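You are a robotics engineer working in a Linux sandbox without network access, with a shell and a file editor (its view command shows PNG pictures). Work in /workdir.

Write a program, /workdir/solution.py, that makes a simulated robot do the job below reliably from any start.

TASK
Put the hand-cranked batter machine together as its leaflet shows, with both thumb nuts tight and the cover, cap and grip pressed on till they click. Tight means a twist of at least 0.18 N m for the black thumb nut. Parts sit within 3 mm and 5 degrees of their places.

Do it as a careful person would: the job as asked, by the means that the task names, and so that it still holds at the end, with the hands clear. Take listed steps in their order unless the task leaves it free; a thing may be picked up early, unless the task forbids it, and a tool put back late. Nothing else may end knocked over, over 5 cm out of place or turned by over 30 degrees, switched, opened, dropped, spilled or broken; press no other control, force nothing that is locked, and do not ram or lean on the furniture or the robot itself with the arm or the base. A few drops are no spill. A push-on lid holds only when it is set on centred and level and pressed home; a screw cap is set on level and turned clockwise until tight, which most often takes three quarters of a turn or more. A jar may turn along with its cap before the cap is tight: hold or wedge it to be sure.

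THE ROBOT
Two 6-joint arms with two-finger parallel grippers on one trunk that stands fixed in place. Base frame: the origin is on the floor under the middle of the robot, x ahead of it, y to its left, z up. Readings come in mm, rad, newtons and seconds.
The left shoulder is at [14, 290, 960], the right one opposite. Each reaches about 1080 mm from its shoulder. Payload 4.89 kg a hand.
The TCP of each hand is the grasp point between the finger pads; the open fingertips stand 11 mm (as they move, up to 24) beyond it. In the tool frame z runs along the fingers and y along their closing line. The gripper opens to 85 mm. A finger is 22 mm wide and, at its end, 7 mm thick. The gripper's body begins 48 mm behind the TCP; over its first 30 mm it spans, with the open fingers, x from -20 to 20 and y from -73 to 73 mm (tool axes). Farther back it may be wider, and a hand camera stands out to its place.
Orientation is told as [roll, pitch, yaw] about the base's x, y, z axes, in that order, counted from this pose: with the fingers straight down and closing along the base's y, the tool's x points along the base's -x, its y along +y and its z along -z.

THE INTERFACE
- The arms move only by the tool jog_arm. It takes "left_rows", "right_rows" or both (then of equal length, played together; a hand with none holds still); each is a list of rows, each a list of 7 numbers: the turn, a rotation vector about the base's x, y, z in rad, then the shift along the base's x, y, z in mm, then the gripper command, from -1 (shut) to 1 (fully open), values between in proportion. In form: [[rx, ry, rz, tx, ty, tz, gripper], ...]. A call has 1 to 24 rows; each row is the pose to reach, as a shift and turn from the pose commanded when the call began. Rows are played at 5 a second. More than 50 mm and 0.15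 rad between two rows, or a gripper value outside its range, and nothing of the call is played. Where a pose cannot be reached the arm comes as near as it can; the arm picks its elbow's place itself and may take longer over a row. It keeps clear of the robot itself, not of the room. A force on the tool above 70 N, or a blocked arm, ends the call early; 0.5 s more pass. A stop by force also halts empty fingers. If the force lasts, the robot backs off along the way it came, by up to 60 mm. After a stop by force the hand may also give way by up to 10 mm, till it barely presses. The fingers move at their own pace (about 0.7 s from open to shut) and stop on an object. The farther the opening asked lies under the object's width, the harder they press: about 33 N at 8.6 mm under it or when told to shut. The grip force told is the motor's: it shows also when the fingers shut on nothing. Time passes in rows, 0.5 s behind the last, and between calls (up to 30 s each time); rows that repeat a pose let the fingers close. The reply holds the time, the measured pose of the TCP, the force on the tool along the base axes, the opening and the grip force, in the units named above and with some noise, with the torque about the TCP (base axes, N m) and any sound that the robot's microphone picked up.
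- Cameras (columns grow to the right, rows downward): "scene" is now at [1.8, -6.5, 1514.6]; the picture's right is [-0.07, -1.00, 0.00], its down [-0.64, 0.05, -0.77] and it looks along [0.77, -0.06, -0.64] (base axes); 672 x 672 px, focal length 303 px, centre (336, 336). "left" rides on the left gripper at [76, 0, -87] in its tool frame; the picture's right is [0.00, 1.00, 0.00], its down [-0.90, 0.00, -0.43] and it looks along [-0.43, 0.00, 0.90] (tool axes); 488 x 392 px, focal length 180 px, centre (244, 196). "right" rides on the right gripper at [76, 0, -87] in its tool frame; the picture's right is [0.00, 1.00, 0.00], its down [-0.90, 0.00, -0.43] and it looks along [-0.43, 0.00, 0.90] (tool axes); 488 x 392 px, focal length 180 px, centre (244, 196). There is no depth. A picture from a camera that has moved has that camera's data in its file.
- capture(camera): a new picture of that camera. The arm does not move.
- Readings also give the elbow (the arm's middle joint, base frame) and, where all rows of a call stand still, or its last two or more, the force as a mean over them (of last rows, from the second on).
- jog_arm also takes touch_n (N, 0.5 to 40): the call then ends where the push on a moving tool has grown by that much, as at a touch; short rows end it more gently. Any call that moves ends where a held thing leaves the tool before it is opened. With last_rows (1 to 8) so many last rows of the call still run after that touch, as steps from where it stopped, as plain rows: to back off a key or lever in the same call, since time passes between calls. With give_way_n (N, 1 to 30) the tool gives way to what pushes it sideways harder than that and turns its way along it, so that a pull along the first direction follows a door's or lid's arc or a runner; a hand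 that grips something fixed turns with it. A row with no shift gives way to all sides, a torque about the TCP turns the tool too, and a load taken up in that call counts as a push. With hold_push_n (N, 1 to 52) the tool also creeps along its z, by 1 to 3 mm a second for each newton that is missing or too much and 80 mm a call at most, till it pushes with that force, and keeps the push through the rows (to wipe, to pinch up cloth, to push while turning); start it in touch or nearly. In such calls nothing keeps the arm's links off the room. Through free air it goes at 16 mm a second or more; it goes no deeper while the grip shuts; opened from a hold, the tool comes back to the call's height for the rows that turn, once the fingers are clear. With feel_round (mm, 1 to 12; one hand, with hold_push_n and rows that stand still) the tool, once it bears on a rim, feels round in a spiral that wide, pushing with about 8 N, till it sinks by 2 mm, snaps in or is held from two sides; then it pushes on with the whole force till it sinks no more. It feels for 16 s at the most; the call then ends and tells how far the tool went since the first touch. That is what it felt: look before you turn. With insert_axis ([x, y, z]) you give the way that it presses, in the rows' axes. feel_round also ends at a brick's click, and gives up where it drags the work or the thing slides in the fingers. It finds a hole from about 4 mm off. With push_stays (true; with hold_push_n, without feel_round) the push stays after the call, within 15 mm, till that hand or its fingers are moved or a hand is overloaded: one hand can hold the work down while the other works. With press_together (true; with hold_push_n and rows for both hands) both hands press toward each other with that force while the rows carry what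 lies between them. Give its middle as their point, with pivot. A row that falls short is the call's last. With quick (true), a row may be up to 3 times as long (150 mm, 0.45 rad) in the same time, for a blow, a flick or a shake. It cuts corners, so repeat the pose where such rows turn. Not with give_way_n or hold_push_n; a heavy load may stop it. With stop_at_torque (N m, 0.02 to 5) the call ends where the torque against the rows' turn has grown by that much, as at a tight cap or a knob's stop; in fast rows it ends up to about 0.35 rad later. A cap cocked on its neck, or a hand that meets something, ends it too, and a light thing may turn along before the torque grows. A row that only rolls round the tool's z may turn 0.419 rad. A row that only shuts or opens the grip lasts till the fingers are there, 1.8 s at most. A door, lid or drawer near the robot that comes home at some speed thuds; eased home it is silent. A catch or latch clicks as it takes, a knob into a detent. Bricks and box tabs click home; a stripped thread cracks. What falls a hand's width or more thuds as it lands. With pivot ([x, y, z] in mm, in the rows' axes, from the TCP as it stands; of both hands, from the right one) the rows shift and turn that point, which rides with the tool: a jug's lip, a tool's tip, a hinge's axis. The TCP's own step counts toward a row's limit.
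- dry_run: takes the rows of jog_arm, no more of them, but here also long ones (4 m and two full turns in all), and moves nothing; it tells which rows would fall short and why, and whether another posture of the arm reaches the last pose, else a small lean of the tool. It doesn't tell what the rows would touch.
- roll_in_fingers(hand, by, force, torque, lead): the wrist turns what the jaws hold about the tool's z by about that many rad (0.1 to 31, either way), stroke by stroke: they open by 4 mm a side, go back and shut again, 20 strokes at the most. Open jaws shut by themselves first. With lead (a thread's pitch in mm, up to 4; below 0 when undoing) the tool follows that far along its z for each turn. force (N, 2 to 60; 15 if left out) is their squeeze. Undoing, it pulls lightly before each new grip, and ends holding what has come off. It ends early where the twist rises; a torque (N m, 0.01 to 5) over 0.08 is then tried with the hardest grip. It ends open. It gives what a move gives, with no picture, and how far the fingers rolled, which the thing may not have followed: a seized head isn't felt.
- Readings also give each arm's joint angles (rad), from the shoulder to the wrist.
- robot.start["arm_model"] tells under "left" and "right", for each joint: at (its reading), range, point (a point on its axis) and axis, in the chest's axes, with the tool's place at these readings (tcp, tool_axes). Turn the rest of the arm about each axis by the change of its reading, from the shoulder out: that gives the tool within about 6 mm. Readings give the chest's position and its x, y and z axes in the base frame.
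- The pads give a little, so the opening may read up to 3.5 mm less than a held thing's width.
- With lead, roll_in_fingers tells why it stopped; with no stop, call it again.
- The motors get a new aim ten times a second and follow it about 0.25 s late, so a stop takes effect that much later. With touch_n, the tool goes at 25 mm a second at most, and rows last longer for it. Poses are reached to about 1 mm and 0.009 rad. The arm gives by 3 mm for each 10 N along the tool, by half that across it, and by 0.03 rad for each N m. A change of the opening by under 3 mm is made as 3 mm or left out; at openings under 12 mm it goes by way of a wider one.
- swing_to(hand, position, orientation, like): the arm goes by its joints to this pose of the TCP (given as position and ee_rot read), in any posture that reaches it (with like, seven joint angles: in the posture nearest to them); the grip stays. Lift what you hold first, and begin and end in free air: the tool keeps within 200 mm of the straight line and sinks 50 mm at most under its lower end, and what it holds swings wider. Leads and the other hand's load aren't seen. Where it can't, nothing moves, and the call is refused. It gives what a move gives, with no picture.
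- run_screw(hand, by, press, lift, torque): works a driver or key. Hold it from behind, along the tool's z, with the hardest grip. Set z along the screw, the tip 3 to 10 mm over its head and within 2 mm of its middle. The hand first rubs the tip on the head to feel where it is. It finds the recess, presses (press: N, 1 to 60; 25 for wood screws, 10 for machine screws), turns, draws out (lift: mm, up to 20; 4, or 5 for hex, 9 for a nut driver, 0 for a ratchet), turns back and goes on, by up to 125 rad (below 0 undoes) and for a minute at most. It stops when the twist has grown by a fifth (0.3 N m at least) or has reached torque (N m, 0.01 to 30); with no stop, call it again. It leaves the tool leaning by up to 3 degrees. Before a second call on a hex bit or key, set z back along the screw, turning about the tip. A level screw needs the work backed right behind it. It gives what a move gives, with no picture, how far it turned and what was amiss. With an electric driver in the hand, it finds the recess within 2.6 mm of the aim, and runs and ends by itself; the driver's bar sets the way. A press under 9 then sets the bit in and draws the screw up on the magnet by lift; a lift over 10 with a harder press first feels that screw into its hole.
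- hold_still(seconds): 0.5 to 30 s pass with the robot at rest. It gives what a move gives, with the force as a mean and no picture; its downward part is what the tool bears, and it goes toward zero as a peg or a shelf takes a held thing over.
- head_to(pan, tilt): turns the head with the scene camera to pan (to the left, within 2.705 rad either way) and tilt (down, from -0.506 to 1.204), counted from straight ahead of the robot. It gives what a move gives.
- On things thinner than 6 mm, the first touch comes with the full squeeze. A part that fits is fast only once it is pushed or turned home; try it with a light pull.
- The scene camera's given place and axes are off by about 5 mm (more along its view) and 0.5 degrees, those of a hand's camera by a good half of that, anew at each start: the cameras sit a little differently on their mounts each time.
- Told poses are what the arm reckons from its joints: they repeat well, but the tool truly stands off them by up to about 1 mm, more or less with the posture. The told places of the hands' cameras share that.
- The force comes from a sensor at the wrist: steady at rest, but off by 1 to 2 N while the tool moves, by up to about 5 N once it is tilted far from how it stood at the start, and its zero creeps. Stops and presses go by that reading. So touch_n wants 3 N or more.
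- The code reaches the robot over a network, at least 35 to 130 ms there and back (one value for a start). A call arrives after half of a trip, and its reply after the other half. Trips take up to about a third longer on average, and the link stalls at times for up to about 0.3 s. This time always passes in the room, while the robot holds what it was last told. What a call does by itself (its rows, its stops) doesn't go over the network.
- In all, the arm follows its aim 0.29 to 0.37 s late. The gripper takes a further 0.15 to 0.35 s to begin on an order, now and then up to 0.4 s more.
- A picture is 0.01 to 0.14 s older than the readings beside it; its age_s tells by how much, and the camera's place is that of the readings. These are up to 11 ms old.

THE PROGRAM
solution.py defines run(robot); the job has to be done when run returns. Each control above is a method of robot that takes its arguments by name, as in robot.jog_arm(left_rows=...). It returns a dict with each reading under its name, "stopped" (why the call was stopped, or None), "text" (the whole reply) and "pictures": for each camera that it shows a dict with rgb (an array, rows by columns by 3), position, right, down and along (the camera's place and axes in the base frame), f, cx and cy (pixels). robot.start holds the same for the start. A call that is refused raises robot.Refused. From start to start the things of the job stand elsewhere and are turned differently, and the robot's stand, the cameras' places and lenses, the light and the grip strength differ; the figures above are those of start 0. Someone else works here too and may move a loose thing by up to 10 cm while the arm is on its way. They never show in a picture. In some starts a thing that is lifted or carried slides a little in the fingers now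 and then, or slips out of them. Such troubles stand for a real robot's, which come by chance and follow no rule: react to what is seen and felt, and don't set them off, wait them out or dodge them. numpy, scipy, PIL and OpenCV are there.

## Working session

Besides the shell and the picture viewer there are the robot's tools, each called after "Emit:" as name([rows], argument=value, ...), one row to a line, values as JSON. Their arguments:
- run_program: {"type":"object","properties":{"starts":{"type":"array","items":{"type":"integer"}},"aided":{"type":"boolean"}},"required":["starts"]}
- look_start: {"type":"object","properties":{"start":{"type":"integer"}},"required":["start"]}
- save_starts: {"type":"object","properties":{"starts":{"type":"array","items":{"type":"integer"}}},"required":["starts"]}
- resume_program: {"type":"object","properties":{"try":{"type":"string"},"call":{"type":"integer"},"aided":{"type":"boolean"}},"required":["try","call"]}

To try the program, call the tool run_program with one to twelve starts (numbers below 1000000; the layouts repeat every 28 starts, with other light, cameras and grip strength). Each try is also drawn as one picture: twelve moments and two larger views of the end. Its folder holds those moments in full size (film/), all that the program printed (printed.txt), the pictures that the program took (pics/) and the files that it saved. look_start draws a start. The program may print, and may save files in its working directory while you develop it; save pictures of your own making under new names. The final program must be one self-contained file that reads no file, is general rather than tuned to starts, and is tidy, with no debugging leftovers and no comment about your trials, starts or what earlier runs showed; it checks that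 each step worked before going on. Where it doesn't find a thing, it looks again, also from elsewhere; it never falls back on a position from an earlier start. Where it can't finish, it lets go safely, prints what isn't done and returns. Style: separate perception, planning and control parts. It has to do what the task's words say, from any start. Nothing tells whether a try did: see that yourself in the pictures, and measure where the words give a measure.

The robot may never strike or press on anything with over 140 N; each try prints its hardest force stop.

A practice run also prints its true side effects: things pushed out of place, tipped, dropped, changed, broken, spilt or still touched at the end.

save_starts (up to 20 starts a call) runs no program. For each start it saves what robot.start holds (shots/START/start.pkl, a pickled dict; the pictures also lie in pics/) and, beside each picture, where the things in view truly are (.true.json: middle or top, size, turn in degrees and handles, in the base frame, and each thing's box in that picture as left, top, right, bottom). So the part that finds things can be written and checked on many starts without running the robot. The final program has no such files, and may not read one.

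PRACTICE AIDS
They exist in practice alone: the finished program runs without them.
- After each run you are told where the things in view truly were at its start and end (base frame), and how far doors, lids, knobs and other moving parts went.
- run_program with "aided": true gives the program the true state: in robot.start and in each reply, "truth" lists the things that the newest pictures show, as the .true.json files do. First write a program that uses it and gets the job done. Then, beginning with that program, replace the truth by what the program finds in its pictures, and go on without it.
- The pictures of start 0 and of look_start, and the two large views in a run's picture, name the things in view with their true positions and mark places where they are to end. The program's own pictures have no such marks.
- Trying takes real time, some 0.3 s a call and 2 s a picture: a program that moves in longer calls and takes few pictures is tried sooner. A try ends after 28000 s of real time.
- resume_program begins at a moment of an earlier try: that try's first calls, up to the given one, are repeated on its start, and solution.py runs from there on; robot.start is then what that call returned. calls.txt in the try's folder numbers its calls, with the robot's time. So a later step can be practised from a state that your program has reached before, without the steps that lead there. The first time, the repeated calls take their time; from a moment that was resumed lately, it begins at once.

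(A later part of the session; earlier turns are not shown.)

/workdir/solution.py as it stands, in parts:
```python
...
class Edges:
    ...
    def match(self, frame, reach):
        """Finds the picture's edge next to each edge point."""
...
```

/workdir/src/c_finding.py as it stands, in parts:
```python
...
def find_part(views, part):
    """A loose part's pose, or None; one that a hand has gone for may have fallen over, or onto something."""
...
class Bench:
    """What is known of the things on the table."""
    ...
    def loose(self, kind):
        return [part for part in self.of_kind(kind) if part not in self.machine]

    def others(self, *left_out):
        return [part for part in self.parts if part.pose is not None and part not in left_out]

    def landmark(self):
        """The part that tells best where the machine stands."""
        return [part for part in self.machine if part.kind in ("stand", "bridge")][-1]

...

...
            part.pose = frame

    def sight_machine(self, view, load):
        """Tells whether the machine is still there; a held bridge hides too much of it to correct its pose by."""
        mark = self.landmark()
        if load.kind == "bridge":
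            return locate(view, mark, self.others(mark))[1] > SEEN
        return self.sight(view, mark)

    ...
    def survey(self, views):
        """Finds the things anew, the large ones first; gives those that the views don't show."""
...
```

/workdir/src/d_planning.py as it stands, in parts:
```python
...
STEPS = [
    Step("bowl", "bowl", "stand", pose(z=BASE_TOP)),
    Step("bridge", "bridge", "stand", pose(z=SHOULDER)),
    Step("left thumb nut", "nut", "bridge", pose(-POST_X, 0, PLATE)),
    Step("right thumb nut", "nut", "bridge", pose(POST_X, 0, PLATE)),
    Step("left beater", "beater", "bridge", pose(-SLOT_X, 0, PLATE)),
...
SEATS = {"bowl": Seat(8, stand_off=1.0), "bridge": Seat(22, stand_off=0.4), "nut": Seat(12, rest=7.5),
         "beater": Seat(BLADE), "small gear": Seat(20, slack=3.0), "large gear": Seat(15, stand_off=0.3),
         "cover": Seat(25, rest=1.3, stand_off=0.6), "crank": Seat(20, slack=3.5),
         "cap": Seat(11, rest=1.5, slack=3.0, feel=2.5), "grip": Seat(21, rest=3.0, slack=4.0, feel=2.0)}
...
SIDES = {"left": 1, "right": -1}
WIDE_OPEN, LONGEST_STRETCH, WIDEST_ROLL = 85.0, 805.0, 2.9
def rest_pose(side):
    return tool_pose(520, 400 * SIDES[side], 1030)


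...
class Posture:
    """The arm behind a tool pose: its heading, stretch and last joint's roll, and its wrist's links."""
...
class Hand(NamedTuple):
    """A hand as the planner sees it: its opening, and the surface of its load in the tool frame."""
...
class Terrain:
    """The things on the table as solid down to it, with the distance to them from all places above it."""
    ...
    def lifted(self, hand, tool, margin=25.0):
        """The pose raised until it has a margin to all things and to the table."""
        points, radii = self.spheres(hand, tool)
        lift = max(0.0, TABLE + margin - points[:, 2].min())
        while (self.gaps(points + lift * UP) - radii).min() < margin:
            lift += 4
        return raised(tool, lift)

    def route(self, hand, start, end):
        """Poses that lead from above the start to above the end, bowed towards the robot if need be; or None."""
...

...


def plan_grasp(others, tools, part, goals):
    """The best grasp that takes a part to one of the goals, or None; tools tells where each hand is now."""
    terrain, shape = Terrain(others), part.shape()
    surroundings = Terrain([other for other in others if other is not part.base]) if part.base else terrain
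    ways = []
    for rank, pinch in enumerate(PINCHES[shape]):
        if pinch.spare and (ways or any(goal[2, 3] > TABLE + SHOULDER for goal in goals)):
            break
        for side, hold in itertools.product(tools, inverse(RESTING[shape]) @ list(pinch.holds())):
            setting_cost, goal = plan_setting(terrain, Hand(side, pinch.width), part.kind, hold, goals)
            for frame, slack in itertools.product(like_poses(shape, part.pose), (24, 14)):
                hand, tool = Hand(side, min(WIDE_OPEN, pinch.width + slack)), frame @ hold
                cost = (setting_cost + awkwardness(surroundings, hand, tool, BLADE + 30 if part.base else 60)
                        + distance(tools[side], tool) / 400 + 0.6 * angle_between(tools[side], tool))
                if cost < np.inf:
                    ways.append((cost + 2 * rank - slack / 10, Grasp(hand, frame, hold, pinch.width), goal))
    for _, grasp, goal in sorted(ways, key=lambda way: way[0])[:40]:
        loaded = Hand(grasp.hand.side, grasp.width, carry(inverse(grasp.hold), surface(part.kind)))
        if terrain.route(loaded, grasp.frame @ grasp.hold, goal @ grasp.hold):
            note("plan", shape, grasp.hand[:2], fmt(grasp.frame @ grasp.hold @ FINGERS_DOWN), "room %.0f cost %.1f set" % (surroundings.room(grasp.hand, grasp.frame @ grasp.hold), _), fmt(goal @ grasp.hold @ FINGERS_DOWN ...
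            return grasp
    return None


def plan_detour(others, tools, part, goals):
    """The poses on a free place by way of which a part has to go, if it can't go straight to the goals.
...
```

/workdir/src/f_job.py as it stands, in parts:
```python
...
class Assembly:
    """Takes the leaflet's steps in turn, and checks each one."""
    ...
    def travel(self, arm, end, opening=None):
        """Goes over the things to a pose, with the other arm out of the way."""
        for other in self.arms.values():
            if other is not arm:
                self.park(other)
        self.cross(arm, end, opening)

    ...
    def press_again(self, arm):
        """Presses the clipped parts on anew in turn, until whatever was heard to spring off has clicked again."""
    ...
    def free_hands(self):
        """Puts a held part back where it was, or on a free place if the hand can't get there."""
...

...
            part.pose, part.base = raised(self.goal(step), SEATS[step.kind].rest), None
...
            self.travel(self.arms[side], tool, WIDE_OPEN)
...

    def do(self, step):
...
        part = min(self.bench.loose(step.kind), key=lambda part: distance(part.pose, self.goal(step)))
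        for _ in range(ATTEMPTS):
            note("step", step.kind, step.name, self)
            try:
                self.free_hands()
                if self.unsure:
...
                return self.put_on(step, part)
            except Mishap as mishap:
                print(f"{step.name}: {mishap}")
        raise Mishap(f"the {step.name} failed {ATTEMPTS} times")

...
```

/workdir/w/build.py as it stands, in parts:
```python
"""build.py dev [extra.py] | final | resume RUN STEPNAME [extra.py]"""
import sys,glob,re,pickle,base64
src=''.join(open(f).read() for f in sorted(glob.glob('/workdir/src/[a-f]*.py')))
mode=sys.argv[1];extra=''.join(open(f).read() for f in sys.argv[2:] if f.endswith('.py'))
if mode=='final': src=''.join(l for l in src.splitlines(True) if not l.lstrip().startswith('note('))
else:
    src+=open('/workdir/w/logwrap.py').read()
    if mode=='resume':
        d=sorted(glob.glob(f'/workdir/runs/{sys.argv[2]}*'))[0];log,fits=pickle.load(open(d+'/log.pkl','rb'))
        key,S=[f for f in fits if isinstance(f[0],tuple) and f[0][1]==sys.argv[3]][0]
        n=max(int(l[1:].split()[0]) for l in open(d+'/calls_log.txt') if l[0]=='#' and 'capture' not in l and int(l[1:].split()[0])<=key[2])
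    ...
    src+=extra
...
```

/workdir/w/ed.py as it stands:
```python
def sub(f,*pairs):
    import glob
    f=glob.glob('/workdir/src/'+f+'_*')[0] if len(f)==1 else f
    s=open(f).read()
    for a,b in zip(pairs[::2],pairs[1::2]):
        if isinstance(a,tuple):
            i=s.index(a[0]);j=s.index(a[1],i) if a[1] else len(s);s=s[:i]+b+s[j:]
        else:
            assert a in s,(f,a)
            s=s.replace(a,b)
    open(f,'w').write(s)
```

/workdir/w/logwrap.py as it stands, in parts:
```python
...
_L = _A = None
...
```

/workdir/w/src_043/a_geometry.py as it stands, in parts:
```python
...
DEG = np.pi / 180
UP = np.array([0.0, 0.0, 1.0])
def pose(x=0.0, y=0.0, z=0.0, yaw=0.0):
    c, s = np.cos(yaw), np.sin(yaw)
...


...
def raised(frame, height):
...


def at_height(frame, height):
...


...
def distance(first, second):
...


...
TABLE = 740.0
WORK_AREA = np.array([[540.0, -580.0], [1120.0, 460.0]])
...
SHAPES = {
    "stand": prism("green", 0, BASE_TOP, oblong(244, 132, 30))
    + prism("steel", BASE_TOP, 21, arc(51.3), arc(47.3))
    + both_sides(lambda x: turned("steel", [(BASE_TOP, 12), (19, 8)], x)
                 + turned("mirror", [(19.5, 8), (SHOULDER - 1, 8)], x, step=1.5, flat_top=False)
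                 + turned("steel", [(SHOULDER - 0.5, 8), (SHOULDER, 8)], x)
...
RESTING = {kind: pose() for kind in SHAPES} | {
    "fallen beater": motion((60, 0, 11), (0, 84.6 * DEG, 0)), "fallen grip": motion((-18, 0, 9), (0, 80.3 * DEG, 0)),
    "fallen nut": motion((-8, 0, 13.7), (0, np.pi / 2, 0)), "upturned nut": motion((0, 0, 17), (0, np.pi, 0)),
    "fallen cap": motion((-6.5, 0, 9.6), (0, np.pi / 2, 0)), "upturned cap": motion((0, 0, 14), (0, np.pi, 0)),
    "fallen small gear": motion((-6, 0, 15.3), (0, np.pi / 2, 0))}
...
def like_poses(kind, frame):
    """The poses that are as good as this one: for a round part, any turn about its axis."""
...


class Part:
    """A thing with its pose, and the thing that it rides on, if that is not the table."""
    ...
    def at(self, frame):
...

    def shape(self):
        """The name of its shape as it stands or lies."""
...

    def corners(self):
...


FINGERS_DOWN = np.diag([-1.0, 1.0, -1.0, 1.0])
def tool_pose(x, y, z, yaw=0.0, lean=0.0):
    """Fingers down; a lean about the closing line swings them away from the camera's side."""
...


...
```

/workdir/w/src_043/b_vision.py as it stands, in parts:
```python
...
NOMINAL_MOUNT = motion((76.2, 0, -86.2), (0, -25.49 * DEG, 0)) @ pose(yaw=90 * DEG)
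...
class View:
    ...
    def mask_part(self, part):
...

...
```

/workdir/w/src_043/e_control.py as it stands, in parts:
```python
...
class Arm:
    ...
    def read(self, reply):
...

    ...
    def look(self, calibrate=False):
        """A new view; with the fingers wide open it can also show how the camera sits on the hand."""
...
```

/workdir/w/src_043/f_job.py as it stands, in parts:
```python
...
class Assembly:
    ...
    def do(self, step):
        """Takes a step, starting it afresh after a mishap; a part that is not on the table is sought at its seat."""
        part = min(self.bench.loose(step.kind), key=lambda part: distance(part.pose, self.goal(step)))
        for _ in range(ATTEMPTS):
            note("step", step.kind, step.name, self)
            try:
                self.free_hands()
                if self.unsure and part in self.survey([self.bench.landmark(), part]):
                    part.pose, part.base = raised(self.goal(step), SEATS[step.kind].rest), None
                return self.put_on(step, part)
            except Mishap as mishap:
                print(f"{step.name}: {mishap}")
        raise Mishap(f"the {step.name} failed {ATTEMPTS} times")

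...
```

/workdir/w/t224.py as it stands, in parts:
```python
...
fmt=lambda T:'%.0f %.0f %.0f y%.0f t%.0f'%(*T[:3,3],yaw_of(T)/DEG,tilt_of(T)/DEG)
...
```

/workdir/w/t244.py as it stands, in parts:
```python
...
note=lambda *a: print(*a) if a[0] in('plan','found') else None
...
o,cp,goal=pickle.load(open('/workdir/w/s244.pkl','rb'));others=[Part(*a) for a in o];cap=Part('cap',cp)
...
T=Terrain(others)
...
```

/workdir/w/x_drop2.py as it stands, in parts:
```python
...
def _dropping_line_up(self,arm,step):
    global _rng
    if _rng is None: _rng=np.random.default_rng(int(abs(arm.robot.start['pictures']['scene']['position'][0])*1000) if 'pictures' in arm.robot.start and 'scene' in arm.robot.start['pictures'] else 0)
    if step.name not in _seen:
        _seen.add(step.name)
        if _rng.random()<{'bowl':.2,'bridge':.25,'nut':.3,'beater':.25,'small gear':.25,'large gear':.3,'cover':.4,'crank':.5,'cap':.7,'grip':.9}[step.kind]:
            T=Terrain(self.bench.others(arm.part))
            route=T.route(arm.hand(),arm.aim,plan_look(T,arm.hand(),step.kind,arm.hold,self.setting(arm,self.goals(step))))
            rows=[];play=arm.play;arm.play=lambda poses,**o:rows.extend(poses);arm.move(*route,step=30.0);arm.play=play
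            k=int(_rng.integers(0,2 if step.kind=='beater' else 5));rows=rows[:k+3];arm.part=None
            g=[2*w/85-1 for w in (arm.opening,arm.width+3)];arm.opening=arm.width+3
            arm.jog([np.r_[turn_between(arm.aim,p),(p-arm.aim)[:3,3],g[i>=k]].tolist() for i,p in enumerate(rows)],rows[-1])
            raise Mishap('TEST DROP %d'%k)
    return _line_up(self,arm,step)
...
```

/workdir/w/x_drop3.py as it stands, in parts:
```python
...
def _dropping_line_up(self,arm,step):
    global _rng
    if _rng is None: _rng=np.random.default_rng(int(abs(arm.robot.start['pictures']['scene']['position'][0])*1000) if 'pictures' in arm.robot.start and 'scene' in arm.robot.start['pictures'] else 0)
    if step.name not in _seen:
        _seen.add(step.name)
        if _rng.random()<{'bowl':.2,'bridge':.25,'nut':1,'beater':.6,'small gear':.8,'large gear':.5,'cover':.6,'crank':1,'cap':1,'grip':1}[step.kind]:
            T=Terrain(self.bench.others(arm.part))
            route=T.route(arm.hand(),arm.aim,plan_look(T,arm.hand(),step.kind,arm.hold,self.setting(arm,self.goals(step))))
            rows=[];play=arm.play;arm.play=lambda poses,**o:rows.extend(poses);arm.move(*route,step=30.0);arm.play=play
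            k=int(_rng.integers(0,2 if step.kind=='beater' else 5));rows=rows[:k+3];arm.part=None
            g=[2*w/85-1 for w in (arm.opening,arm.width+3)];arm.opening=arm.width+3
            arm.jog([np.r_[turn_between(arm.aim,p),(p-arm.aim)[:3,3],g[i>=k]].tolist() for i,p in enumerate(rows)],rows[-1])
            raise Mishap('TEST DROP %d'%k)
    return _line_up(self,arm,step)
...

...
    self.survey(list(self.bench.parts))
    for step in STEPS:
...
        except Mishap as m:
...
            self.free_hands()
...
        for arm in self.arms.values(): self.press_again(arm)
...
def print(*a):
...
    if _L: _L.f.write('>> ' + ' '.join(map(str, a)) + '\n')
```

```bash
cd /workdir && python - <<'EOF'
exec(open('w/ed.py').read())
sub('d','''def plan_grasp(others''','''def plan_close_look(things, part):
    """The side and the pose of the hand that gets its camera lowest over a part."""
    terrain, ways = Terrain(things), []
    x, y, _ = part.corners().mean(0)
    for side, yaw, short in itertools.product(SIDES, np.arange(0, 360, 30) * DEG, (0, 50, 100, 200, 300)):
        tool = tool_pose(x - short, y, TABLE + 70, yaw) @ pose(-NOMINAL_MOUNT[0, 3])
        tool = terrain.lifted(Hand(side, WIDE_OPEN), tool)
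        posture = Posture(side, at_height(tool, max(tool[2, 3], TABLE + 240)))
        if posture.reachable:
            ways.append((tool[2, 3] + 2 * short + 15 * posture.roll + 0.05 * posture.stretch, side, tool))
    return min(ways, key=lambda way: way[0])[1:]


def plan_grasp(others''')
sub('c','''    def sight_machine(self''','''    def recognise(self, view, part):
        """Tells anew, from a close view, how a part stands or lies."""
        for other in self.others(part):
            view.mask_part(other)
        frame = find_part([view], part)
        note("recognise", part.shape(), fmt(part.pose), "->", frame is not None and (part.at(frame).shape(), fmt(frame)))
        if frame is not None and distance(frame, part.pose) < 80:
            part.pose = frame

    def sight_machine(self''')
sub('f','''    def do(self, step):
        """Takes a step, starting it afresh after a mishap; a part that is not on the table is sought at its seat."""
''','''    def seek(self, step, part):
        """Finds the things anew and sees whether the part has fallen over; if it is gone, it may be at its seat."""
        if part in self.survey([self.bench.landmark(), part]):
            part.pose, part.base = raised(self.goal(step), SEATS[step.kind].rest), None
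        elif f"fallen {part.kind}" in SHAPES and not part.base:
            side, tool = plan_close_look(self.bench.others(), part)
            self.travel(self.arms[side], tool, WIDE_OPEN)
            self.bench.recognise(self.arms[side].look(), part)

    def do(self, step):
        """Takes a step, starting it afresh after a mishap."""
''','''                if self.unsure and part in self.survey([self.bench.landmark(), part]):
                    part.pose, part.base = raised(self.goal(step), SEATS[step.kind].rest), None
''','''                if self.unsure:
                    self.seek(step, part)
''')
s=open('w/x_drop2.py').read()
s=s.replace("{'bowl':.2,'bridge':.25,'nut':.3,'beater':.25,'small gear':.25,'large gear':.3,'cover':.4,'crank':.5,'cap':.7,'grip':.9}","{'bowl':.2,'bridge':.25,'nut':1,'beater':.6,'small gear':.8,'large gear':.5,'cover':.6,'crank':1,'cap':1,'grip':1}")
s+='''
def _build_on(self):
    self.survey(list(self.bench.parts))
    for step in STEPS:
        if step.base not in self.done: continue
        try: self.do(step)
        except Mishap as m:
            print('GIVEN UP',m)
            self.free_hands()
            for p in self.bench.loose(step.kind):
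                if p.handled: _lost.append(p)
        for arm in self.arms.values(): self.press_again(arm)
_lost=[];_loose=Bench.loose
Bench.loose=lambda self,kind:[p for p in _loose(self,kind) if p not in _lost]
Assembly.build=_build_on
def print(*a):
    if a[0].startswith(('GIVEN','Not','The','CRASH','Stopped')): _b.print(*a)
    if _L: _L.f.write('>> ' + ' '.join(map(str, a)) + '\\n')
'''
open('w/x_drop3.py','w').write(s)
EOF
cat > w/t244b.py <<'EOF'
__name__='x';exec(open('/workdir/w/t244.py').read())
for p in (cap.pose,pose(620,0,740),pose(690,-20,740),pose(1100,-560,740),pose(545,450,740),pose(1100,0,740)):
    t=time.time();s,tool=plan_close_look(others,Part('cap',p));print(fmt(p),s,fmt(tool@FINGERS_DOWN),T.route(Hand(s,85),rest_pose(s),tool) is not None,round(time.time()-t,1))
tools={s:rest_pose(s) for s in SIDES}
for sh in ('cap','upturned cap','fallen cap'):
    c=Part('cap',pose(902,-30,740,.28)@RESTING[sh]);d=plan_detour(others,tools,c,like_poses('cap',goal));print(sh,len(d),d and plan_grasp(others,tools,c,d) is not None)
EOF
python w/t244b.py && python w/build.py dev w/x_drop3.py
```

```text
fallen cap 895 -29 750 y16 t90 [('leaflet', '990 32 740 y-94 t0'), ('stand', '771 -38 740 y-101 t0'), ('bowl', '771 -38 756 y-101 t0')]
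895 -29 750 y16 t90 right 863 -93 926 y-120 t0 True 0.5
620 0 740 y0 t0 right 620 76 810 y90 t0 True 0.4
690 -20 740 y0 t0 right 652 46 838 y120 t0 True 0.4
1100 -560 740 y0 t0 right 900 -636 810 y-90 t0 True 0.4
545 450 740 y0 t0 left 611 488 810 y30 t0 True 0.5
1100 0 740 y0 t0 left 800 76 910 y90 t0 True 0.5
plan cap ('left', 43) 905 -14 767 y81 t52 room 11 cost 15.1 set 823 161 767 y80 t52
cap 24 True
plan upturned cap ('left', 33) 902 -14 766 y91 t52 room 4 cost 19.7 set 820 164 766 y-90 t38
plan upturned cap ('left', 33) 902 -14 766 y91 t52 room 4 cost 19.7 set 820 164 766 y-90 t38
upturned cap 13 True
fallen cap 13 False
```

```bash
cd /workdir && python - <<'EOF'
exec(open('w/ed.py').read())
sub('d','''    x, y, _ = part.corners().mean(0)
''','''    x, y = np.clip(part.corners().mean(0)[:2], WORK_AREA[0] + (0, 110), WORK_AREA[1] - 110)
''','(0, 50, 100, 200, 300)','(0, 50, 100, 200)','gets its camera lowest over a part.','gets its camera lowest over a part, keeping within the work area.')
EOF
python w/t244b.py | head -7 && python w/build.py dev w/x_drop3.py
```

```text
fallen cap 895 -29 750 y16 t90 [('leaflet', '990 32 740 y-94 t0'), ('stand', '771 -38 740 y-101 t0'), ('bowl', '771 -38 756 y-101 t0')]
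895 -29 750 y16 t90 right 863 -93 926 y-120 t0 True 0.6
620 0 740 y0 t0 right 620 76 810 y90 t0 True 0.4
690 -20 740 y0 t0 right 652 46 838 y120 t0 True 0.5
1100 -560 740 y0 t0 right 922 -536 810 y-120 t0 True 0.7
545 450 740 y0 t0 left 621 350 810 y0 t0 True 0.4
1100 0 740 y0 t0 left 848 66 926 y60 t0 True 0.5
```

Emit:
run_program(starts=[300,301,302,303,304,305,306,307,308,309], aided=true)

```text
start 300: the program ran to its end; ended at 1790 s after 741 calls; force stops 0; side effects: none; picture: runs/044_start300/film.png
truly, at the start (base frame, mm): batter machine stand middle [772.0, -39.0, 813.0], turned -101.0 degrees; enamel batter bowl middle [706.0, 267.0, 786.0], turned -85.0 degrees; gear bridge middle [912.0, 278.0, 762.0], turned -83.0 degrees; paddle beater middle [892.0, -321.0, 809.0], turned -77.0 degrees; small gear middle [613.0, -175.0, 746.0], turned -86.0 degrees; paddle beater middle [911.0, -400.0, 809.0], turned -77.0 degrees; small gear middle [730.0, -219.0, 746.0], turned -90.0 degrees; large gear middle [682.0, -287.0, 764.0], turned -98.0 degrees; crank arm middle [621.0, 89.0, 755.0], turned -80.0 degrees; black thumb nut middle [636.0, 15.0, 748.0], turned -99.0 degrees; black thumb nut middle [625.0, -78.0, 748.0], turned -80.0 degrees; gear cover middle [769.0, -345.0, 754.0], turned -89.0 degrees; wooden crank grip middle [627.0, -128.0, 758.0], turned -89.0 degrees
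truly, at the end (base frame, mm): batter machine stand middle [772.0, -39.0, 813.0], turned -101.0 degrees; enamel batter bowl middle [771.0, -40.0, 802.0], turned -140.0 degrees; gear bridge middle [771.0, -40.0, 874.0], turned -101.0 degrees; paddle beater middle [805.0, -348.0, 748.0], turned -87.0 degrees; small gear middle [613.0, -175.0, 746.0], turned -86.0 degrees; paddle beater middle [879.0, -280.0, 796.0], turned 103.0 degrees; small gear middle [730.0, -219.0, 746.0], turned -90.0 degrees; large gear middle [771.0, -40.0, 898.0], turned -101.0 degrees; crank arm middle [766.0, -66.0, 918.0], turned -102.0 degrees; black thumb nut middle [792.0, 63.0, 882.0], turned -83.0 degrees; black thumb nut middle [752.0, -141.0, 882.0], turned -148.0 degrees; gear cover middle [771.0, -40.0, 888.0], turned -101.0 degrees; red hub cap middle [822.0, -230.0, 747.0], turned -113.0 degrees; wooden crank grip middle [760.0, -94.0, 930.0], turned -173.0 degrees
GIVEN UP the left beater failed 6 times
GIVEN UP the right beater failed 6 times
GIVEN UP the cap failed 6 times
Not done: left beater, right beater, left small gear, right small gear, cap

start 301: the program ran to its end; ended at 2339 s after 1008 calls; force stops 0; side effects: none; picture: runs/044_start301/film.png
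truly, at the start (base frame, mm): batter machine stand middle [758.0, -26.0, 813.0], turned -86.0 degrees; enamel batter bowl middle [694.0, 258.0, 786.0], turned -85.0 degrees; gear bridge middle [866.0, 255.0, 762.0], turned -91.0 degrees; paddle beater middle [895.0, -250.0, 809.0], turned -74.0 degrees; small gear middle [668.0, -199.0, 746.0], turned -67.0 degrees; paddle beater middle [917.0, -328.0, 809.0], turned -74.0 degrees; small gear middle [731.0, -218.0, 746.0], turned -73.0 degrees; large gear middle [679.0, -290.0, 764.0], turned -91.0 degrees; crank arm middle [625.0, 116.0, 755.0], turned -74.0 degrees; black thumb nut middle [625.0, -8.0, 748.0], turned -87.0 degrees; black thumb nut middle [624.0, -64.0, 748.0], turned -89.0 degrees; gear cover middle [791.0, -335.0, 754.0], turned -92.0 degrees; red hub cap middle [778.0, -235.0, 747.0], turned -81.0 degrees; wooden crank grip middle [618.0, -108.0, 758.0], turned -82.0 degrees; samovar urn middle [786.0, -695.0, 796.0], turned -90.0 degrees; beater holder middle [906.0, -289.0, 792.0], turned -74.0 degrees
truly, at the end (base frame, mm): batter machine stand middle [757.0, -25.0, 813.0], turned -85.0 degrees; enamel batter bowl middle [756.0, -26.0, 802.0], turned -124.0 degrees; gear bridge middle [757.0, -26.0, 874.0], turned -85.0 degrees; paddle beater middle [754.0, 14.0, 839.0], turned 94.0 degrees; small gear middle [754.0, 15.0, 883.0], turned 94.0 degrees; paddle beater middle [760.0, -67.0, 839.0], turned -87.0 degrees; small gear middle [760.0, -67.0, 883.0], turned -86.0 degrees; large gear middle [757.0, -27.0, 899.0], turned -83.0 degrees; crank arm middle [759.0, -53.0, 918.0], turned -86.0 degrees; black thumb nut middle [749.0, 78.0, 882.0], turned -86.0 degrees; black thumb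 nut middle [766.0, -129.0, 882.0], turned 155.0 degrees; gear cover middle [757.0, -26.0, 888.0], turned -85.0 degrees; red hub cap middle [757.0, -27.0, 922.0], turned -114.0 degrees; wooden crank grip middle [761.0, -82.0, 930.0], turned -26.0 degrees
The batter machine is together.

start 302: the program ran to its end; ended at 1554 s after 693 calls; force stops 0; side effects: none; picture: runs/044_start302/film.png
truly, at the start (base frame, mm): batter machine stand middle [784.0, -32.0, 813.0], turned -106.0 degrees; enamel batter bowl middle [678.0, 212.0, 786.0], turned -86.0 degrees; gear bridge middle [854.0, 269.0, 762.0], turned -88.0 degrees; paddle beater middle [902.0, -357.0, 809.0], turned -104.0 degrees; small gear middle [649.0, -240.0, 746.0], turned -111.0 degrees; paddle beater middle [883.0, -436.0, 809.0], turned -104.0 degrees; small gear middle [749.0, -230.0, 746.0], turned -101.0 degrees; large gear middle [672.0, -319.0, 764.0], turned -82.0 degrees; crank arm middle [650.0, 72.0, 755.0], turned -83.0 degrees; black thumb nut middle [653.0, -3.0, 748.0], turned -94.0 degrees; black thumb nut middle [621.0, -77.0, 748.0], turned -96.0 degrees; gear cover middle [769.0, -339.0, 754.0], turned -88.0 degrees; red hub cap middle [835.0, -227.0, 747.0], turned -114.0 degrees; wooden crank grip middle [653.0, -152.0, 758.0], turned -116.0 degrees; drying rest middle [854.0, 269.0, 746.0], turned -88.0 degrees
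truly, at the end (base frame, mm): batter machine stand middle [784.0, -32.0, 813.0], turned -106.0 degrees; enamel batter bowl middle [785.0, -31.0, 802.0], turned -70.0 degrees; gear bridge middle [785.0, -32.0, 874.0], turned -106.0 degrees; paddle beater middle [797.0, 7.0, 839.0], turned -106.0 degrees; small gear middle [775.0, -72.0, 883.0], turned -105.0 degrees; paddle beater middle [775.0, -72.0, 839.0], turned -105.0 degrees; small gear middle [797.0, 7.0, 883.0], turned 75.0 degrees; large gear middle [785.0, -32.0, 899.0], turned -105.0 degrees; crank arm middle [778.0, -58.0, 918.0], turned -106.0 degrees; black thumb nut middle [812.0, 68.0, 882.0], turned -54.0 degrees; black thumb nut middle [757.0, -132.0, 882.0], turned -81.0 degrees; gear cover middle [785.0, -32.0, 888.0], turned -106.0 degrees; red hub cap middle [785.0, -32.0, 922.0], turned 7.0 degrees; wooden crank grip middle [770.0, -85.0, 930.0], turned -76.0 degrees; beater holder middle [893.0, -396.0, 792.0], turned -104.0 degrees
The batter machine is together.

start 303: the program ran to its end; ended at 1614 s after 612 calls; force stops 0; side effects: none; picture: runs/044_start303/film.png
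truly, at the start (base frame, mm): batter machine stand middle [818.0, -52.0, 813.0], turned -97.0 degrees; enamel batter bowl middle [692.0, 268.0, 786.0], turned -79.0 degrees; gear bridge middle [888.0, 231.0, 762.0], turned -87.0 degrees; paddle beater middle [930.0, -347.0, 809.0], turned -70.0 degrees; small gear middle [628.0, -216.0, 746.0], turned -109.0 degrees; paddle beater middle [957.0, -423.0, 809.0], turned -70.0 degrees; small gear middle [761.0, -214.0, 746.0], turned -86.0 degrees; large gear middle [659.0, -308.0, 764.0], turned -96.0 degrees; crank arm middle [620.0, 88.0, 755.0], turned -75.0 degrees; black thumb nut middle [633.0, 0.0, 748.0], turned -113.0 degrees; black thumb nut middle [667.0, -73.0, 748.0], turned -111.0 degrees; gear cover middle [764.0, -335.0, 754.0], turned -108.0 degrees; red hub cap middle [678.0, -236.0, 747.0], turned -68.0 degrees; wooden crank grip middle [617.0, -54.0, 758.0], turned -78.0 degrees
truly, at the end (base frame, mm): batter machine stand middle [819.0, -53.0, 813.0], turned -97.0 degrees; enamel batter bowl middle [819.0, -53.0, 802.0], turned -56.0 degrees; gear bridge middle [820.0, -54.0, 874.0], turned -98.0 degrees; paddle beater middle [928.0, -262.0, 750.0], turned -138.0 degrees; small gear middle [769.0, -212.0, 746.0], turned -82.0 degrees; large gear middle [819.0, -54.0, 899.0], turned -98.0 degrees; crank arm middle [815.0, -80.0, 918.0], turned -99.0 degrees; black thumb nut middle [806.0, -156.0, 882.0], turned -68.0 degrees; black thumb nut middle [833.0, 50.0, 882.0], turned -103.0 degrees; gear cover middle [820.0, -54.0, 888.0], turned -98.0 degrees; wooden crank grip middle [811.0, -109.0, 930.0], turned -28.0 degrees
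GIVEN UP the left beater failed 6 times
Not done: left beater, left small gear

start 304: the program ran to its end; ended at 2069 s after 829 calls; force stops 0; side effects: none; picture: runs/044_start304/film.png
truly, at the start (base frame, mm): batter machine stand middle [774.0, -55.0, 813.0], turned -90.0 degrees; enamel batter bowl middle [735.0, 278.0, 786.0], turned -66.0 degrees; gear bridge middle [921.0, 231.0, 762.0], turned -101.0 degrees; paddle beater middle [893.0, -333.0, 809.0], turned -92.0 degrees; small gear middle [647.0, -200.0, 746.0], turned -110.0 degrees; paddle beater middle [890.0, -414.0, 809.0], turned -92.0 degrees; small gear middle [855.0, -237.0, 746.0], turned -60.0 degrees; large gear middle [654.0, -307.0, 764.0], turned -89.0 degrees; crank arm middle [669.0, 72.0, 755.0], turned -87.0 degrees; black thumb nut middle [610.0, 47.0, 748.0], turned -101.0 degrees; black thumb nut middle [638.0, -48.0, 748.0], turned -79.0 degrees; gear cover middle [761.0, -349.0, 754.0], turned -97.0 degrees; red hub cap middle [938.0, -181.0, 747.0], turned -128.0 degrees; wooden crank grip middle [618.0, -117.0, 758.0], turned -82.0 degrees; samovar urn middle [786.0, -695.0, 796.0], turned -90.0 degrees; beater holder middle [892.0, -373.0, 792.0], turned -92.0 degrees
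truly, at the end (base frame, mm): batter machine stand middle [774.0, -55.0, 813.0], turned -90.0 degrees; enamel batter bowl middle [774.0, -56.0, 802.0], turned -126.0 degrees; gear bridge middle [775.0, -56.0, 874.0], turned -90.0 degrees; paddle beater middle [775.0, -16.0, 839.0], turned -90.0 degrees; small gear middle [775.0, -16.0, 883.0], turned 90.0 degrees; paddle beater middle [913.0, -199.0, 748.0], turned -84.0 degrees; small gear middle [841.0, -272.0, 746.0], turned 10.0 degrees; large gear middle [776.0, -56.0, 898.0], turned -91.0 degrees; crank arm middle [776.0, -82.0, 918.0], turned -90.0 degrees; black thumb nut middle [775.0, 49.0, 882.0], turned -110.0 degrees; black thumb nut middle [774.0, -159.0, 882.0], turned -102.0 degrees; gear cover middle [775.0, -56.0, 888.0], turned -90.0 degrees; wooden crank grip middle [776.0, -111.0, 930.0], turned -139.0 degrees; beater holder middle [892.0, -373.0, 792.0], turned -92.0 degrees
GIVEN UP the right beater failed 6 times
GIVEN UP the cap failed 6 times
Not done: right beater, right small gear, cap

start 305: the program ran to its end; ended at 1817 s after 800 calls; force stops 0; side effects: none; picture: runs/044_start305/film.png
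truly, at the start (base frame, mm): batter machine stand middle [750.0, -15.0, 813.0], turned -94.0 degrees; enamel batter bowl middle [720.0, 243.0, 786.0], turned -113.0 degrees; gear bridge middle [897.0, 223.0, 762.0], turned -92.0 degrees; paddle beater middle [959.0, -353.0, 809.0], turned -103.0 degrees; small gear middle [643.0, -222.0, 746.0], turned -68.0 degrees; paddle beater middle [941.0, -432.0, 809.0], turned -103.0 degrees; small gear middle [749.0, -220.0, 746.0], turned -103.0 degrees; large gear middle [662.0, -309.0, 764.0], turned -83.0 degrees; crank arm middle [606.0, 78.0, 755.0], turned -90.0 degrees; black thumb nut middle [627.0, -3.0, 748.0], turned -100.0 degrees; black thumb nut middle [645.0, -83.0, 748.0], turned -88.0 degrees; gear cover middle [756.0, -349.0, 754.0], turned -88.0 degrees; wooden crank grip middle [631.0, -133.0, 758.0], turned -99.0 degrees
truly, at the end (base frame, mm): batter machine stand middle [750.0, -15.0, 813.0], turned -94.0 degrees; enamel batter bowl middle [750.0, -15.0, 802.0], turned -136.0 degrees; gear bridge middle [750.0, -15.0, 874.0], turned -94.0 degrees; paddle beater middle [754.0, 26.0, 839.0], turned -94.0 degrees; small gear middle [754.0, 27.0, 883.0], turned 86.0 degrees; paddle beater middle [842.0, -299.0, 748.0], turned -130.0 degrees; small gear middle [716.0, -189.0, 746.0], turned -115.0 degrees; large gear middle [750.0, -14.0, 899.0], turned -94.0 degrees; crank arm middle [748.0, -41.0, 918.0], turned -94.0 degrees; black thumb nut middle [758.0, 88.0, 882.0], turned -127.0 degrees; black thumb nut middle [742.0, -119.0, 882.0], turned 59.0 degrees; gear cover middle [750.0, -15.0, 888.0], turned -94.0 degrees; red hub cap middle [750.0, -15.0, 922.0], turned 98.0 degrees; wooden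 crank grip middle [746.0, -70.0, 930.0], turned -29.0 degrees
GIVEN UP the right beater failed 6 times
Not done: right beater, right small gear

start 306: the program ran to its end; ended at 1695 s after 622 calls; force stops 0; side effects: none; picture: runs/044_start306/film.png
truly, at the start (base frame, mm): batter machine stand middle [785.0, -40.0, 813.0], turned -87.0 degrees; enamel batter bowl middle [714.0, 263.0, 786.0], turned -105.0 degrees; gear bridge middle [928.0, 237.0, 762.0], turned -95.0 degrees; paddle beater middle [886.0, -351.0, 809.0], turned -62.0 degrees; small gear middle [657.0, -257.0, 746.0], turned -123.0 degrees; paddle beater middle [924.0, -422.0, 809.0], turned -62.0 degrees; small gear middle [722.0, -203.0, 746.0], turned -82.0 degrees; large gear middle [647.0, -339.0, 764.0], turned -111.0 degrees; crank arm middle [644.0, 80.0, 755.0], turned -123.0 degrees; black thumb nut middle [641.0, 2.0, 748.0], turned -76.0 degrees; black thumb nut middle [681.0, -47.0, 748.0], turned -96.0 degrees; gear cover middle [761.0, -354.0, 754.0], turned -114.0 degrees; red hub cap middle [794.0, -256.0, 747.0], turned -90.0 degrees; wooden crank grip middle [647.0, -129.0, 758.0], turned -103.0 degrees; beater holder middle [905.0, -386.0, 792.0], turned -62.0 degrees
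truly, at the end (base frame, mm): batter machine stand middle [785.0, -40.0, 813.0], turned -87.0 degrees; enamel batter bowl middle [784.0, -41.0, 802.0], turned -160.0 degrees; gear bridge middle [785.0, -40.0, 874.0], turned -87.0 degrees; paddle beater middle [783.0, 0.0, 839.0], turned -87.0 degrees; small gear middle [657.0, -257.0, 746.0], turned -123.0 degrees; paddle beater middle [890.0, -363.0, 852.0], turned -60.0 degrees; small gear middle [784.0, 1.0, 883.0], turned 93.0 degrees; large gear middle [786.0, -41.0, 898.0], turned -87.0 degrees; crank arm middle [701.0, 31.0, 760.0], turned -22.0 degrees; black thumb nut middle [790.0, -144.0, 882.0], turned -121.0 degrees; black thumb nut middle [780.0, 64.0, 882.0], turned -118.0 degrees; gear cover middle [785.0, -40.0, 888.0], turned -87.0 degrees; red hub cap middle [786.0, -41.0, 921.0], turned -97.0 degrees; wooden crank grip middle [647.0, -129.0, 758.0], turned -103.0 degrees
GIVEN UP the right beater failed 6 times
GIVEN UP the crank failed 6 times
Not done: right beater, right small gear, crank, grip

start 307: the program ran to its end; ended at 1186 s after 502 calls; force stops 0; side effects: none; picture: runs/044_start307/film.png
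truly, at the start (base frame, mm): batter machine stand middle [822.0, -41.0, 813.0], turned -74.0 degrees; enamel batter bowl middle [731.0, 268.0, 786.0], turned -82.0 degrees; gear bridge middle [932.0, 240.0, 762.0], turned -84.0 degrees; paddle beater middle [980.0, -291.0, 809.0], turned -95.0 degrees; small gear middle [653.0, -264.0, 746.0], turned -99.0 degrees; paddle beater middle [972.0, -372.0, 809.0], turned -95.0 degrees; small gear middle [689.0, -198.0, 746.0], turned -117.0 degrees; large gear middle [685.0, -347.0, 764.0], turned -75.0 degrees; crank arm middle [690.0, 66.0, 755.0], turned -94.0 degrees; black thumb nut middle [620.0, 64.0, 748.0], turned -86.0 degrees; black thumb nut middle [650.0, -60.0, 748.0], turned -72.0 degrees; gear cover middle [798.0, -344.0, 754.0], turned -102.0 degrees; red hub cap middle [795.0, -239.0, 747.0], turned -74.0 degrees; wooden crank grip middle [636.0, -187.0, 758.0], turned -109.0 degrees
truly, at the end (base frame, mm): batter machine stand middle [822.0, -41.0, 813.0], turned -74.0 degrees; enamel batter bowl middle [821.0, -41.0, 802.0], turned -153.0 degrees; gear bridge middle [823.0, -41.0, 874.0], turned -74.0 degrees; paddle beater middle [812.0, -2.0, 839.0], turned -74.0 degrees; small gear middle [813.0, -2.0, 883.0], turned 106.0 degrees; paddle beater middle [835.0, -80.0, 839.0], turned -74.0 degrees; small gear middle [835.0, -80.0, 883.0], turned -74.0 degrees; large gear middle [750.0, -304.0, 756.0], turned 86.0 degrees; crank arm middle [690.0, 66.0, 755.0], turned -94.0 degrees; black thumb nut middle [794.0, 59.0, 882.0], turned -90.0 degrees; black thumb nut middle [851.0, -141.0, 882.0], turned -12.0 degrees; gear cover middle [823.0, -41.0, 888.0], turned -74.0 degrees; red hub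 cap middle [795.0, -239.0, 747.0], turned -74.0 degrees; wooden crank grip middle [636.0, -187.0, 758.0], turned -109.0 degrees
GIVEN UP the large gear failed 6 times
Not done: large gear, crank, cap, grip

start 308: the program ran to its end; ended at 1366 s after 537 calls; force stops 0; side effects: none; picture: runs/044_start308/film.png
truly, at the start (base frame, mm): batter machine stand middle [790.0, -27.0, 813.0], turned -84.0 degrees; enamel batter bowl middle [708.0, 271.0, 786.0], turned -113.0 degrees; gear bridge middle [933.0, 213.0, 762.0], turned -92.0 degrees; paddle beater middle [917.0, -322.0, 809.0], turned -112.0 degrees; small gear middle [679.0, -235.0, 746.0], turned -64.0 degrees; paddle beater middle [887.0, -397.0, 809.0], turned -112.0 degrees; small gear middle [853.0, -212.0, 746.0], turned -83.0 degrees; large gear middle [645.0, -322.0, 764.0], turned -113.0 degrees; crank arm middle [658.0, 107.0, 755.0], turned -77.0 degrees; black thumb nut middle [649.0, 5.0, 748.0], turned -107.0 degrees; black thumb nut middle [670.0, -82.0, 748.0], turned -91.0 degrees; gear cover middle [758.0, -367.0, 754.0], turned -90.0 degrees; red hub cap middle [904.0, -98.0, 747.0], turned -92.0 degrees; wooden crank grip middle [658.0, -161.0, 758.0], turned -108.0 degrees; beater holder middle [902.0, -360.0, 792.0], turned -112.0 degrees; samovar urn middle [786.0, -695.0, 796.0], turned -90.0 degrees
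truly, at the end (base frame, mm): batter machine stand middle [790.0, -27.0, 813.0], turned -84.0 degrees; enamel batter bowl middle [790.0, -28.0, 802.0], turned -168.0 degrees; gear bridge middle [791.0, -27.0, 874.0], turned -84.0 degrees; paddle beater middle [839.0, -166.0, 748.0], turned -142.0 degrees; small gear middle [679.0, -235.0, 746.0], turned -64.0 degrees; paddle beater middle [795.0, -67.0, 839.0], turned -83.0 degrees; small gear middle [795.0, -68.0, 883.0], turned -83.0 degrees; large gear middle [791.0, -28.0, 899.0], turned -86.0 degrees; crank arm middle [794.0, -54.0, 918.0], turned -85.0 degrees; black thumb nut middle [779.0, 77.0, 882.0], turned -165.0 degrees; black thumb nut middle [801.0, -130.0, 882.0], turned -94.0 degrees; gear cover middle [791.0, -27.0, 888.0], turned -84.0 degrees; red hub cap middle [791.0, -28.0, 922.0], turned -137.0 degrees; wooden crank grip middle [796.0, -83.0, 930.0], turned -15.0 degrees
GIVEN UP the left beater failed 6 times
Not done: left beater, left small gear

start 309: the program ran to its end; ended at 2610 s after 1082 calls; force stops 0; side effects: none; picture: runs/044_start309/film.png
truly, at the start (base frame, mm): batter machine stand middle [790.0, -32.0, 813.0], turned -110.0 degrees; enamel batter bowl middle [738.0, 290.0, 786.0], turned -77.0 degrees; gear bridge middle [908.0, 252.0, 762.0], turned -88.0 degrees; paddle beater middle [936.0, -300.0, 809.0], turned -112.0 degrees; small gear middle [624.0, -194.0, 746.0], turned -70.0 degrees; paddle beater middle [906.0, -375.0, 809.0], turned -112.0 degrees; small gear middle [688.0, -209.0, 746.0], turned -89.0 degrees; large gear middle [667.0, -301.0, 764.0], turned -107.0 degrees; crank arm middle [639.0, 118.0, 755.0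], turned -88.0 degrees; black thumb nut middle [649.0, 20.0, 748.0], turned -91.0 degrees; black thumb nut middle [650.0, -47.0, 748.0], turned -107.0 degrees; gear cover middle [798.0, -376.0, 754.0], turned -93.0 degrees; wooden crank grip middle [646.0, -124.0, 758.0], turned -82.0 degrees; samovar urn middle [786.0, -695.0, 796.0], turned -90.0 degrees; beater holder middle [921.0, -338.0, 792.0], turned -112.0 degrees
truly, at the end (base frame, mm): batter machine stand middle [790.0, -32.0, 813.0], turned -110.0 degrees; enamel batter bowl middle [790.0, -33.0, 802.0], turned -144.0 degrees; gear bridge middle [791.0, -33.0, 874.0], turned -110.0 degrees; paddle beater middle [777.0, -71.0, 839.0], turned -109.0 degrees; small gear middle [777.0, -71.0, 883.0], turned -109.0 degrees; paddle beater middle [977.0, -121.0, 751.0], turned 166.0 degrees; small gear middle [701.0, -239.0, 746.0], turned -88.0 degrees; large gear middle [791.0, -32.0, 898.0], turned -109.0 degrees; crank arm middle [771.0, -89.0, 905.0], turned -115.0 degrees; black thumb nut middle [755.0, -130.0, 882.0], turned -121.0 degrees; black thumb nut middle [825.0, 66.0, 882.0], turned -121.0 degrees; gear cover middle [878.0, -314.0, 762.0], turned -104.0 degrees; wooden crank grip middle [636.0, -163.0, 758.0], turned 30.0 degrees
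GIVEN UP the left beater failed 6 times
GIVEN UP the cover failed 6 times
GIVEN UP the cap failed 6 times
GIVEN UP the grip failed 6 times
Not done: left beater, left small gear, cover, cap, grip
```

```bash
cd /workdir && cp w/solution_043.py solution.py && cat > w/dr.py <<'EOF'
import re,glob,sys,collections
R=collections.defaultdict(list)
AB={"no hand can get at it":'nohand',"it isn't where it was":'notthere',"the fingers met something on their way down":'met',"the fingers didn't close on it as they should":'width',"it stands on its head":'head',"it doesn't go in":'nogo',"it slipped out of the fingers":'SLIP',"there is no way there":'noway',"no hand can bring it to its seat":'nobring',"the hand can't set it in as it is held":'cantset',"it isn't in its place":'notseated'}
for f in sorted(glob.glob('/workdir/runs/'+sys.argv[1]+'*/calls_log.txt')):
    S=collections.defaultdict(list)
    for l in open(f):
        m=re.match(r'>> ([a-z ]+): (.*)',l)
        if m:S[m[1]].append(AB.get(m[2],m[2].replace('TEST DROP ','D')))
    for k,v in S.items():R[k.replace('left ','').replace('right ','')].append(f.split('/')[3][9:]+k[0]+':'+','.join(v)+('!!' if len(v)>=int(sys.argv[2]) else ''))
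for k,v in R.items():print(k,'|',' '.join(v))
EOF
python w/dr.py 044 6; cat w/st.sh; for r in 300 303 308 309; do echo == $r; bash w/st.sh 044_start$r "left beater" 2 220 | grep -E 'found (beater|propped)|recognise|plan|sight|>>|TRUE' | awk '/TRUE/{t=$0;next}{print}END{print t}' | cut -c1-200; done
```

```text
thumb nut | 300l:D1 300r:D1 301l:D0 301r:D2,cantset,cantset,nobring 302l:D1 302r:D1 303l:D2 303r:D4,notthere,notthere 304l:D2,head 304r:D0 305l:D3 305r:D3,head,nobring 306l:D1 306r:notthere,D4 307l:D3 307r:D2,head 308l:D1 308r:D1 309l:D2 309r:head,D0
beater | 300l:D0,notthere,notthere,notthere,notthere,notthere!! 300r:met,met,met,met,D1,notthere!! 301l:D1 303l:D1,notthere,notthere,notthere,notthere,notthere!! 304l:D0,notthere,width,width 304r:D1,notthere,notthere,notthere,notthere,notthere!! 305r:D1,width,width,width,width,width!! 306l:D1 306r:D0,notthere,notthere,notthere,notthere,notthere!! 308l:D0,nohand,nohand,nohand,nohand,nohand!! 309l:D0,notthere,notthere,notthere,notthere,notthere!! 309r:D1,notthere
cover | 300c:D0 302c:D0 303c:D4 304c:D3 307c:D2 309c:D3,nohand,nohand,nohand,nohand,nohand!!
crank | 300c:D1 301c:D0 302c:D3,met 303c:D3 304c:met,D0 305c:D0 306c:D4,notthere,notthere,notthere,notthere,nohand!! 308c:D3 309c:D0
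cap | 300c:D2,head,nobring,head,nobring,head!! 301c:D2,head,cantset,nogo,nobring 302c:D2,head,SLIP,head 303c:D4 304c:D4,nohand,nohand,nohand,nohand,nohand!! 305c:D3,head,nobring,head 306c:D4 308c:D0 309c:D4,head,nobring,cantset,head,nobring!!
grip | 300g:D0 301g:D0,nogo 302g:D3,noway 303g:D3 304g:D0 305g:D0 308g:D0 309g:D0,nogo,nogo,nogo,nogo,nogo!!
bridge | 301b:D2 303b:D1
small gear | 301l:D1 301r:D1 302r:D1,width 303r:D3 304l:D3 305l:D2 307l:D2 307r:D0 308r:D1 309r:D3
large gear | 301l:D1 304l:D1 307l:D4,notthere,notthere,notthere,notthere,notthere!! 309l:D1
#!/bin/bash
# st.sh run "step name" [occurrence] [cols]
awk -v s="==== STEP $2" -v k=${3:-1} '/==== STEP/{on=0} index($0,s){n++; if(n==k)on=1} on' /workdir/runs/$1/calls_log.txt | grep -v "^   found\|^     or " | sed -E "s/ tilt 0(\.0)?( |$)/ /g; s/capture \| //; s/stopped in row [0-9]+ \((left|right) hand\): //; s/'stopped': //; s/ insert=\[0, 0, -1\]//; s/ T [-0-9.]+,[-0-9.]+,/ Tz/; s/ r (-?0(\.00[0-9])?,){2}/ r /; s/ [0-9]+s ([lr]) n/ \1/; s/  +/ /g" | cut -c1-${4:-150}
== 300
 plan beater ('right', 34) 888.5 -322.4 876.4 yaw 13.0 tilt 10.0 room 41 cost 1.3 set 775.8 -0.9 906.4 yaw -11.4 tilt 10.0
 sight holder 899.8 -360.7 740.0 yaw -76.9 q 0.61 moved 0.2
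 sight beater 891.1 -326.4 844.0 yaw -76.9 q 0.20 moved 4.6
>> left beater: it isn't where it was
#219 TRUE 904,-374 z835 yaw -77 tilt 70 | TRUE 911,-400 z752 yaw -77 
== 303
 plan beater ('right', 34) 925.5 -349.0 877.1 yaw 19.4 tilt 20.0 room 42 cost 2.6 set 819.9 -13.0 907.1 yaw -7.7 tilt 20.0
 sight holder 942.5 -385.8 740.0 yaw -70.3 q 0.71 moved 0.7
 sight beater 925.2 -347.4 844.0 yaw -70.3 q 0.24 moved 3.7
>> left beater: it isn't where it was
#253 TRUE 928,-262 z732 yaw -138 tilt 89 | TRUE 957,-424 z752 yaw -70 
== 308
 recognise fallen beater 865.7 -143.7 751.0 yaw 38.6 tilt 84.6 -> ('fallen beater', '866.1 -144.2 751.0 yaw 38.4 tilt 84.6')
>> left beater: no hand can get at it
#217 TRUE 839,-166 z731 yaw -142 tilt 85 | TRUE 887,-397 z752 yaw -112 
== 309
 plan beater ('right', 34) 931.7 -298.2 877.1 yaw -21.5 tilt 20.0 room 43 cost 3.2 set 800.6 7.3 907.1 yaw -19.9 tilt 20.0
 sight holder 921.2 -337.1 740.0 yaw -111.7 q 0.65 moved 0.4
 sight beater 932.5 -297.0 844.0 yaw -111.7 q 0.25 moved 4.3
>> left beater: it isn't where it was
#251 TRUE 895,-354 z835 yaw -125 tilt 85 | TRUE 906,-375 z752 yaw -112 
```

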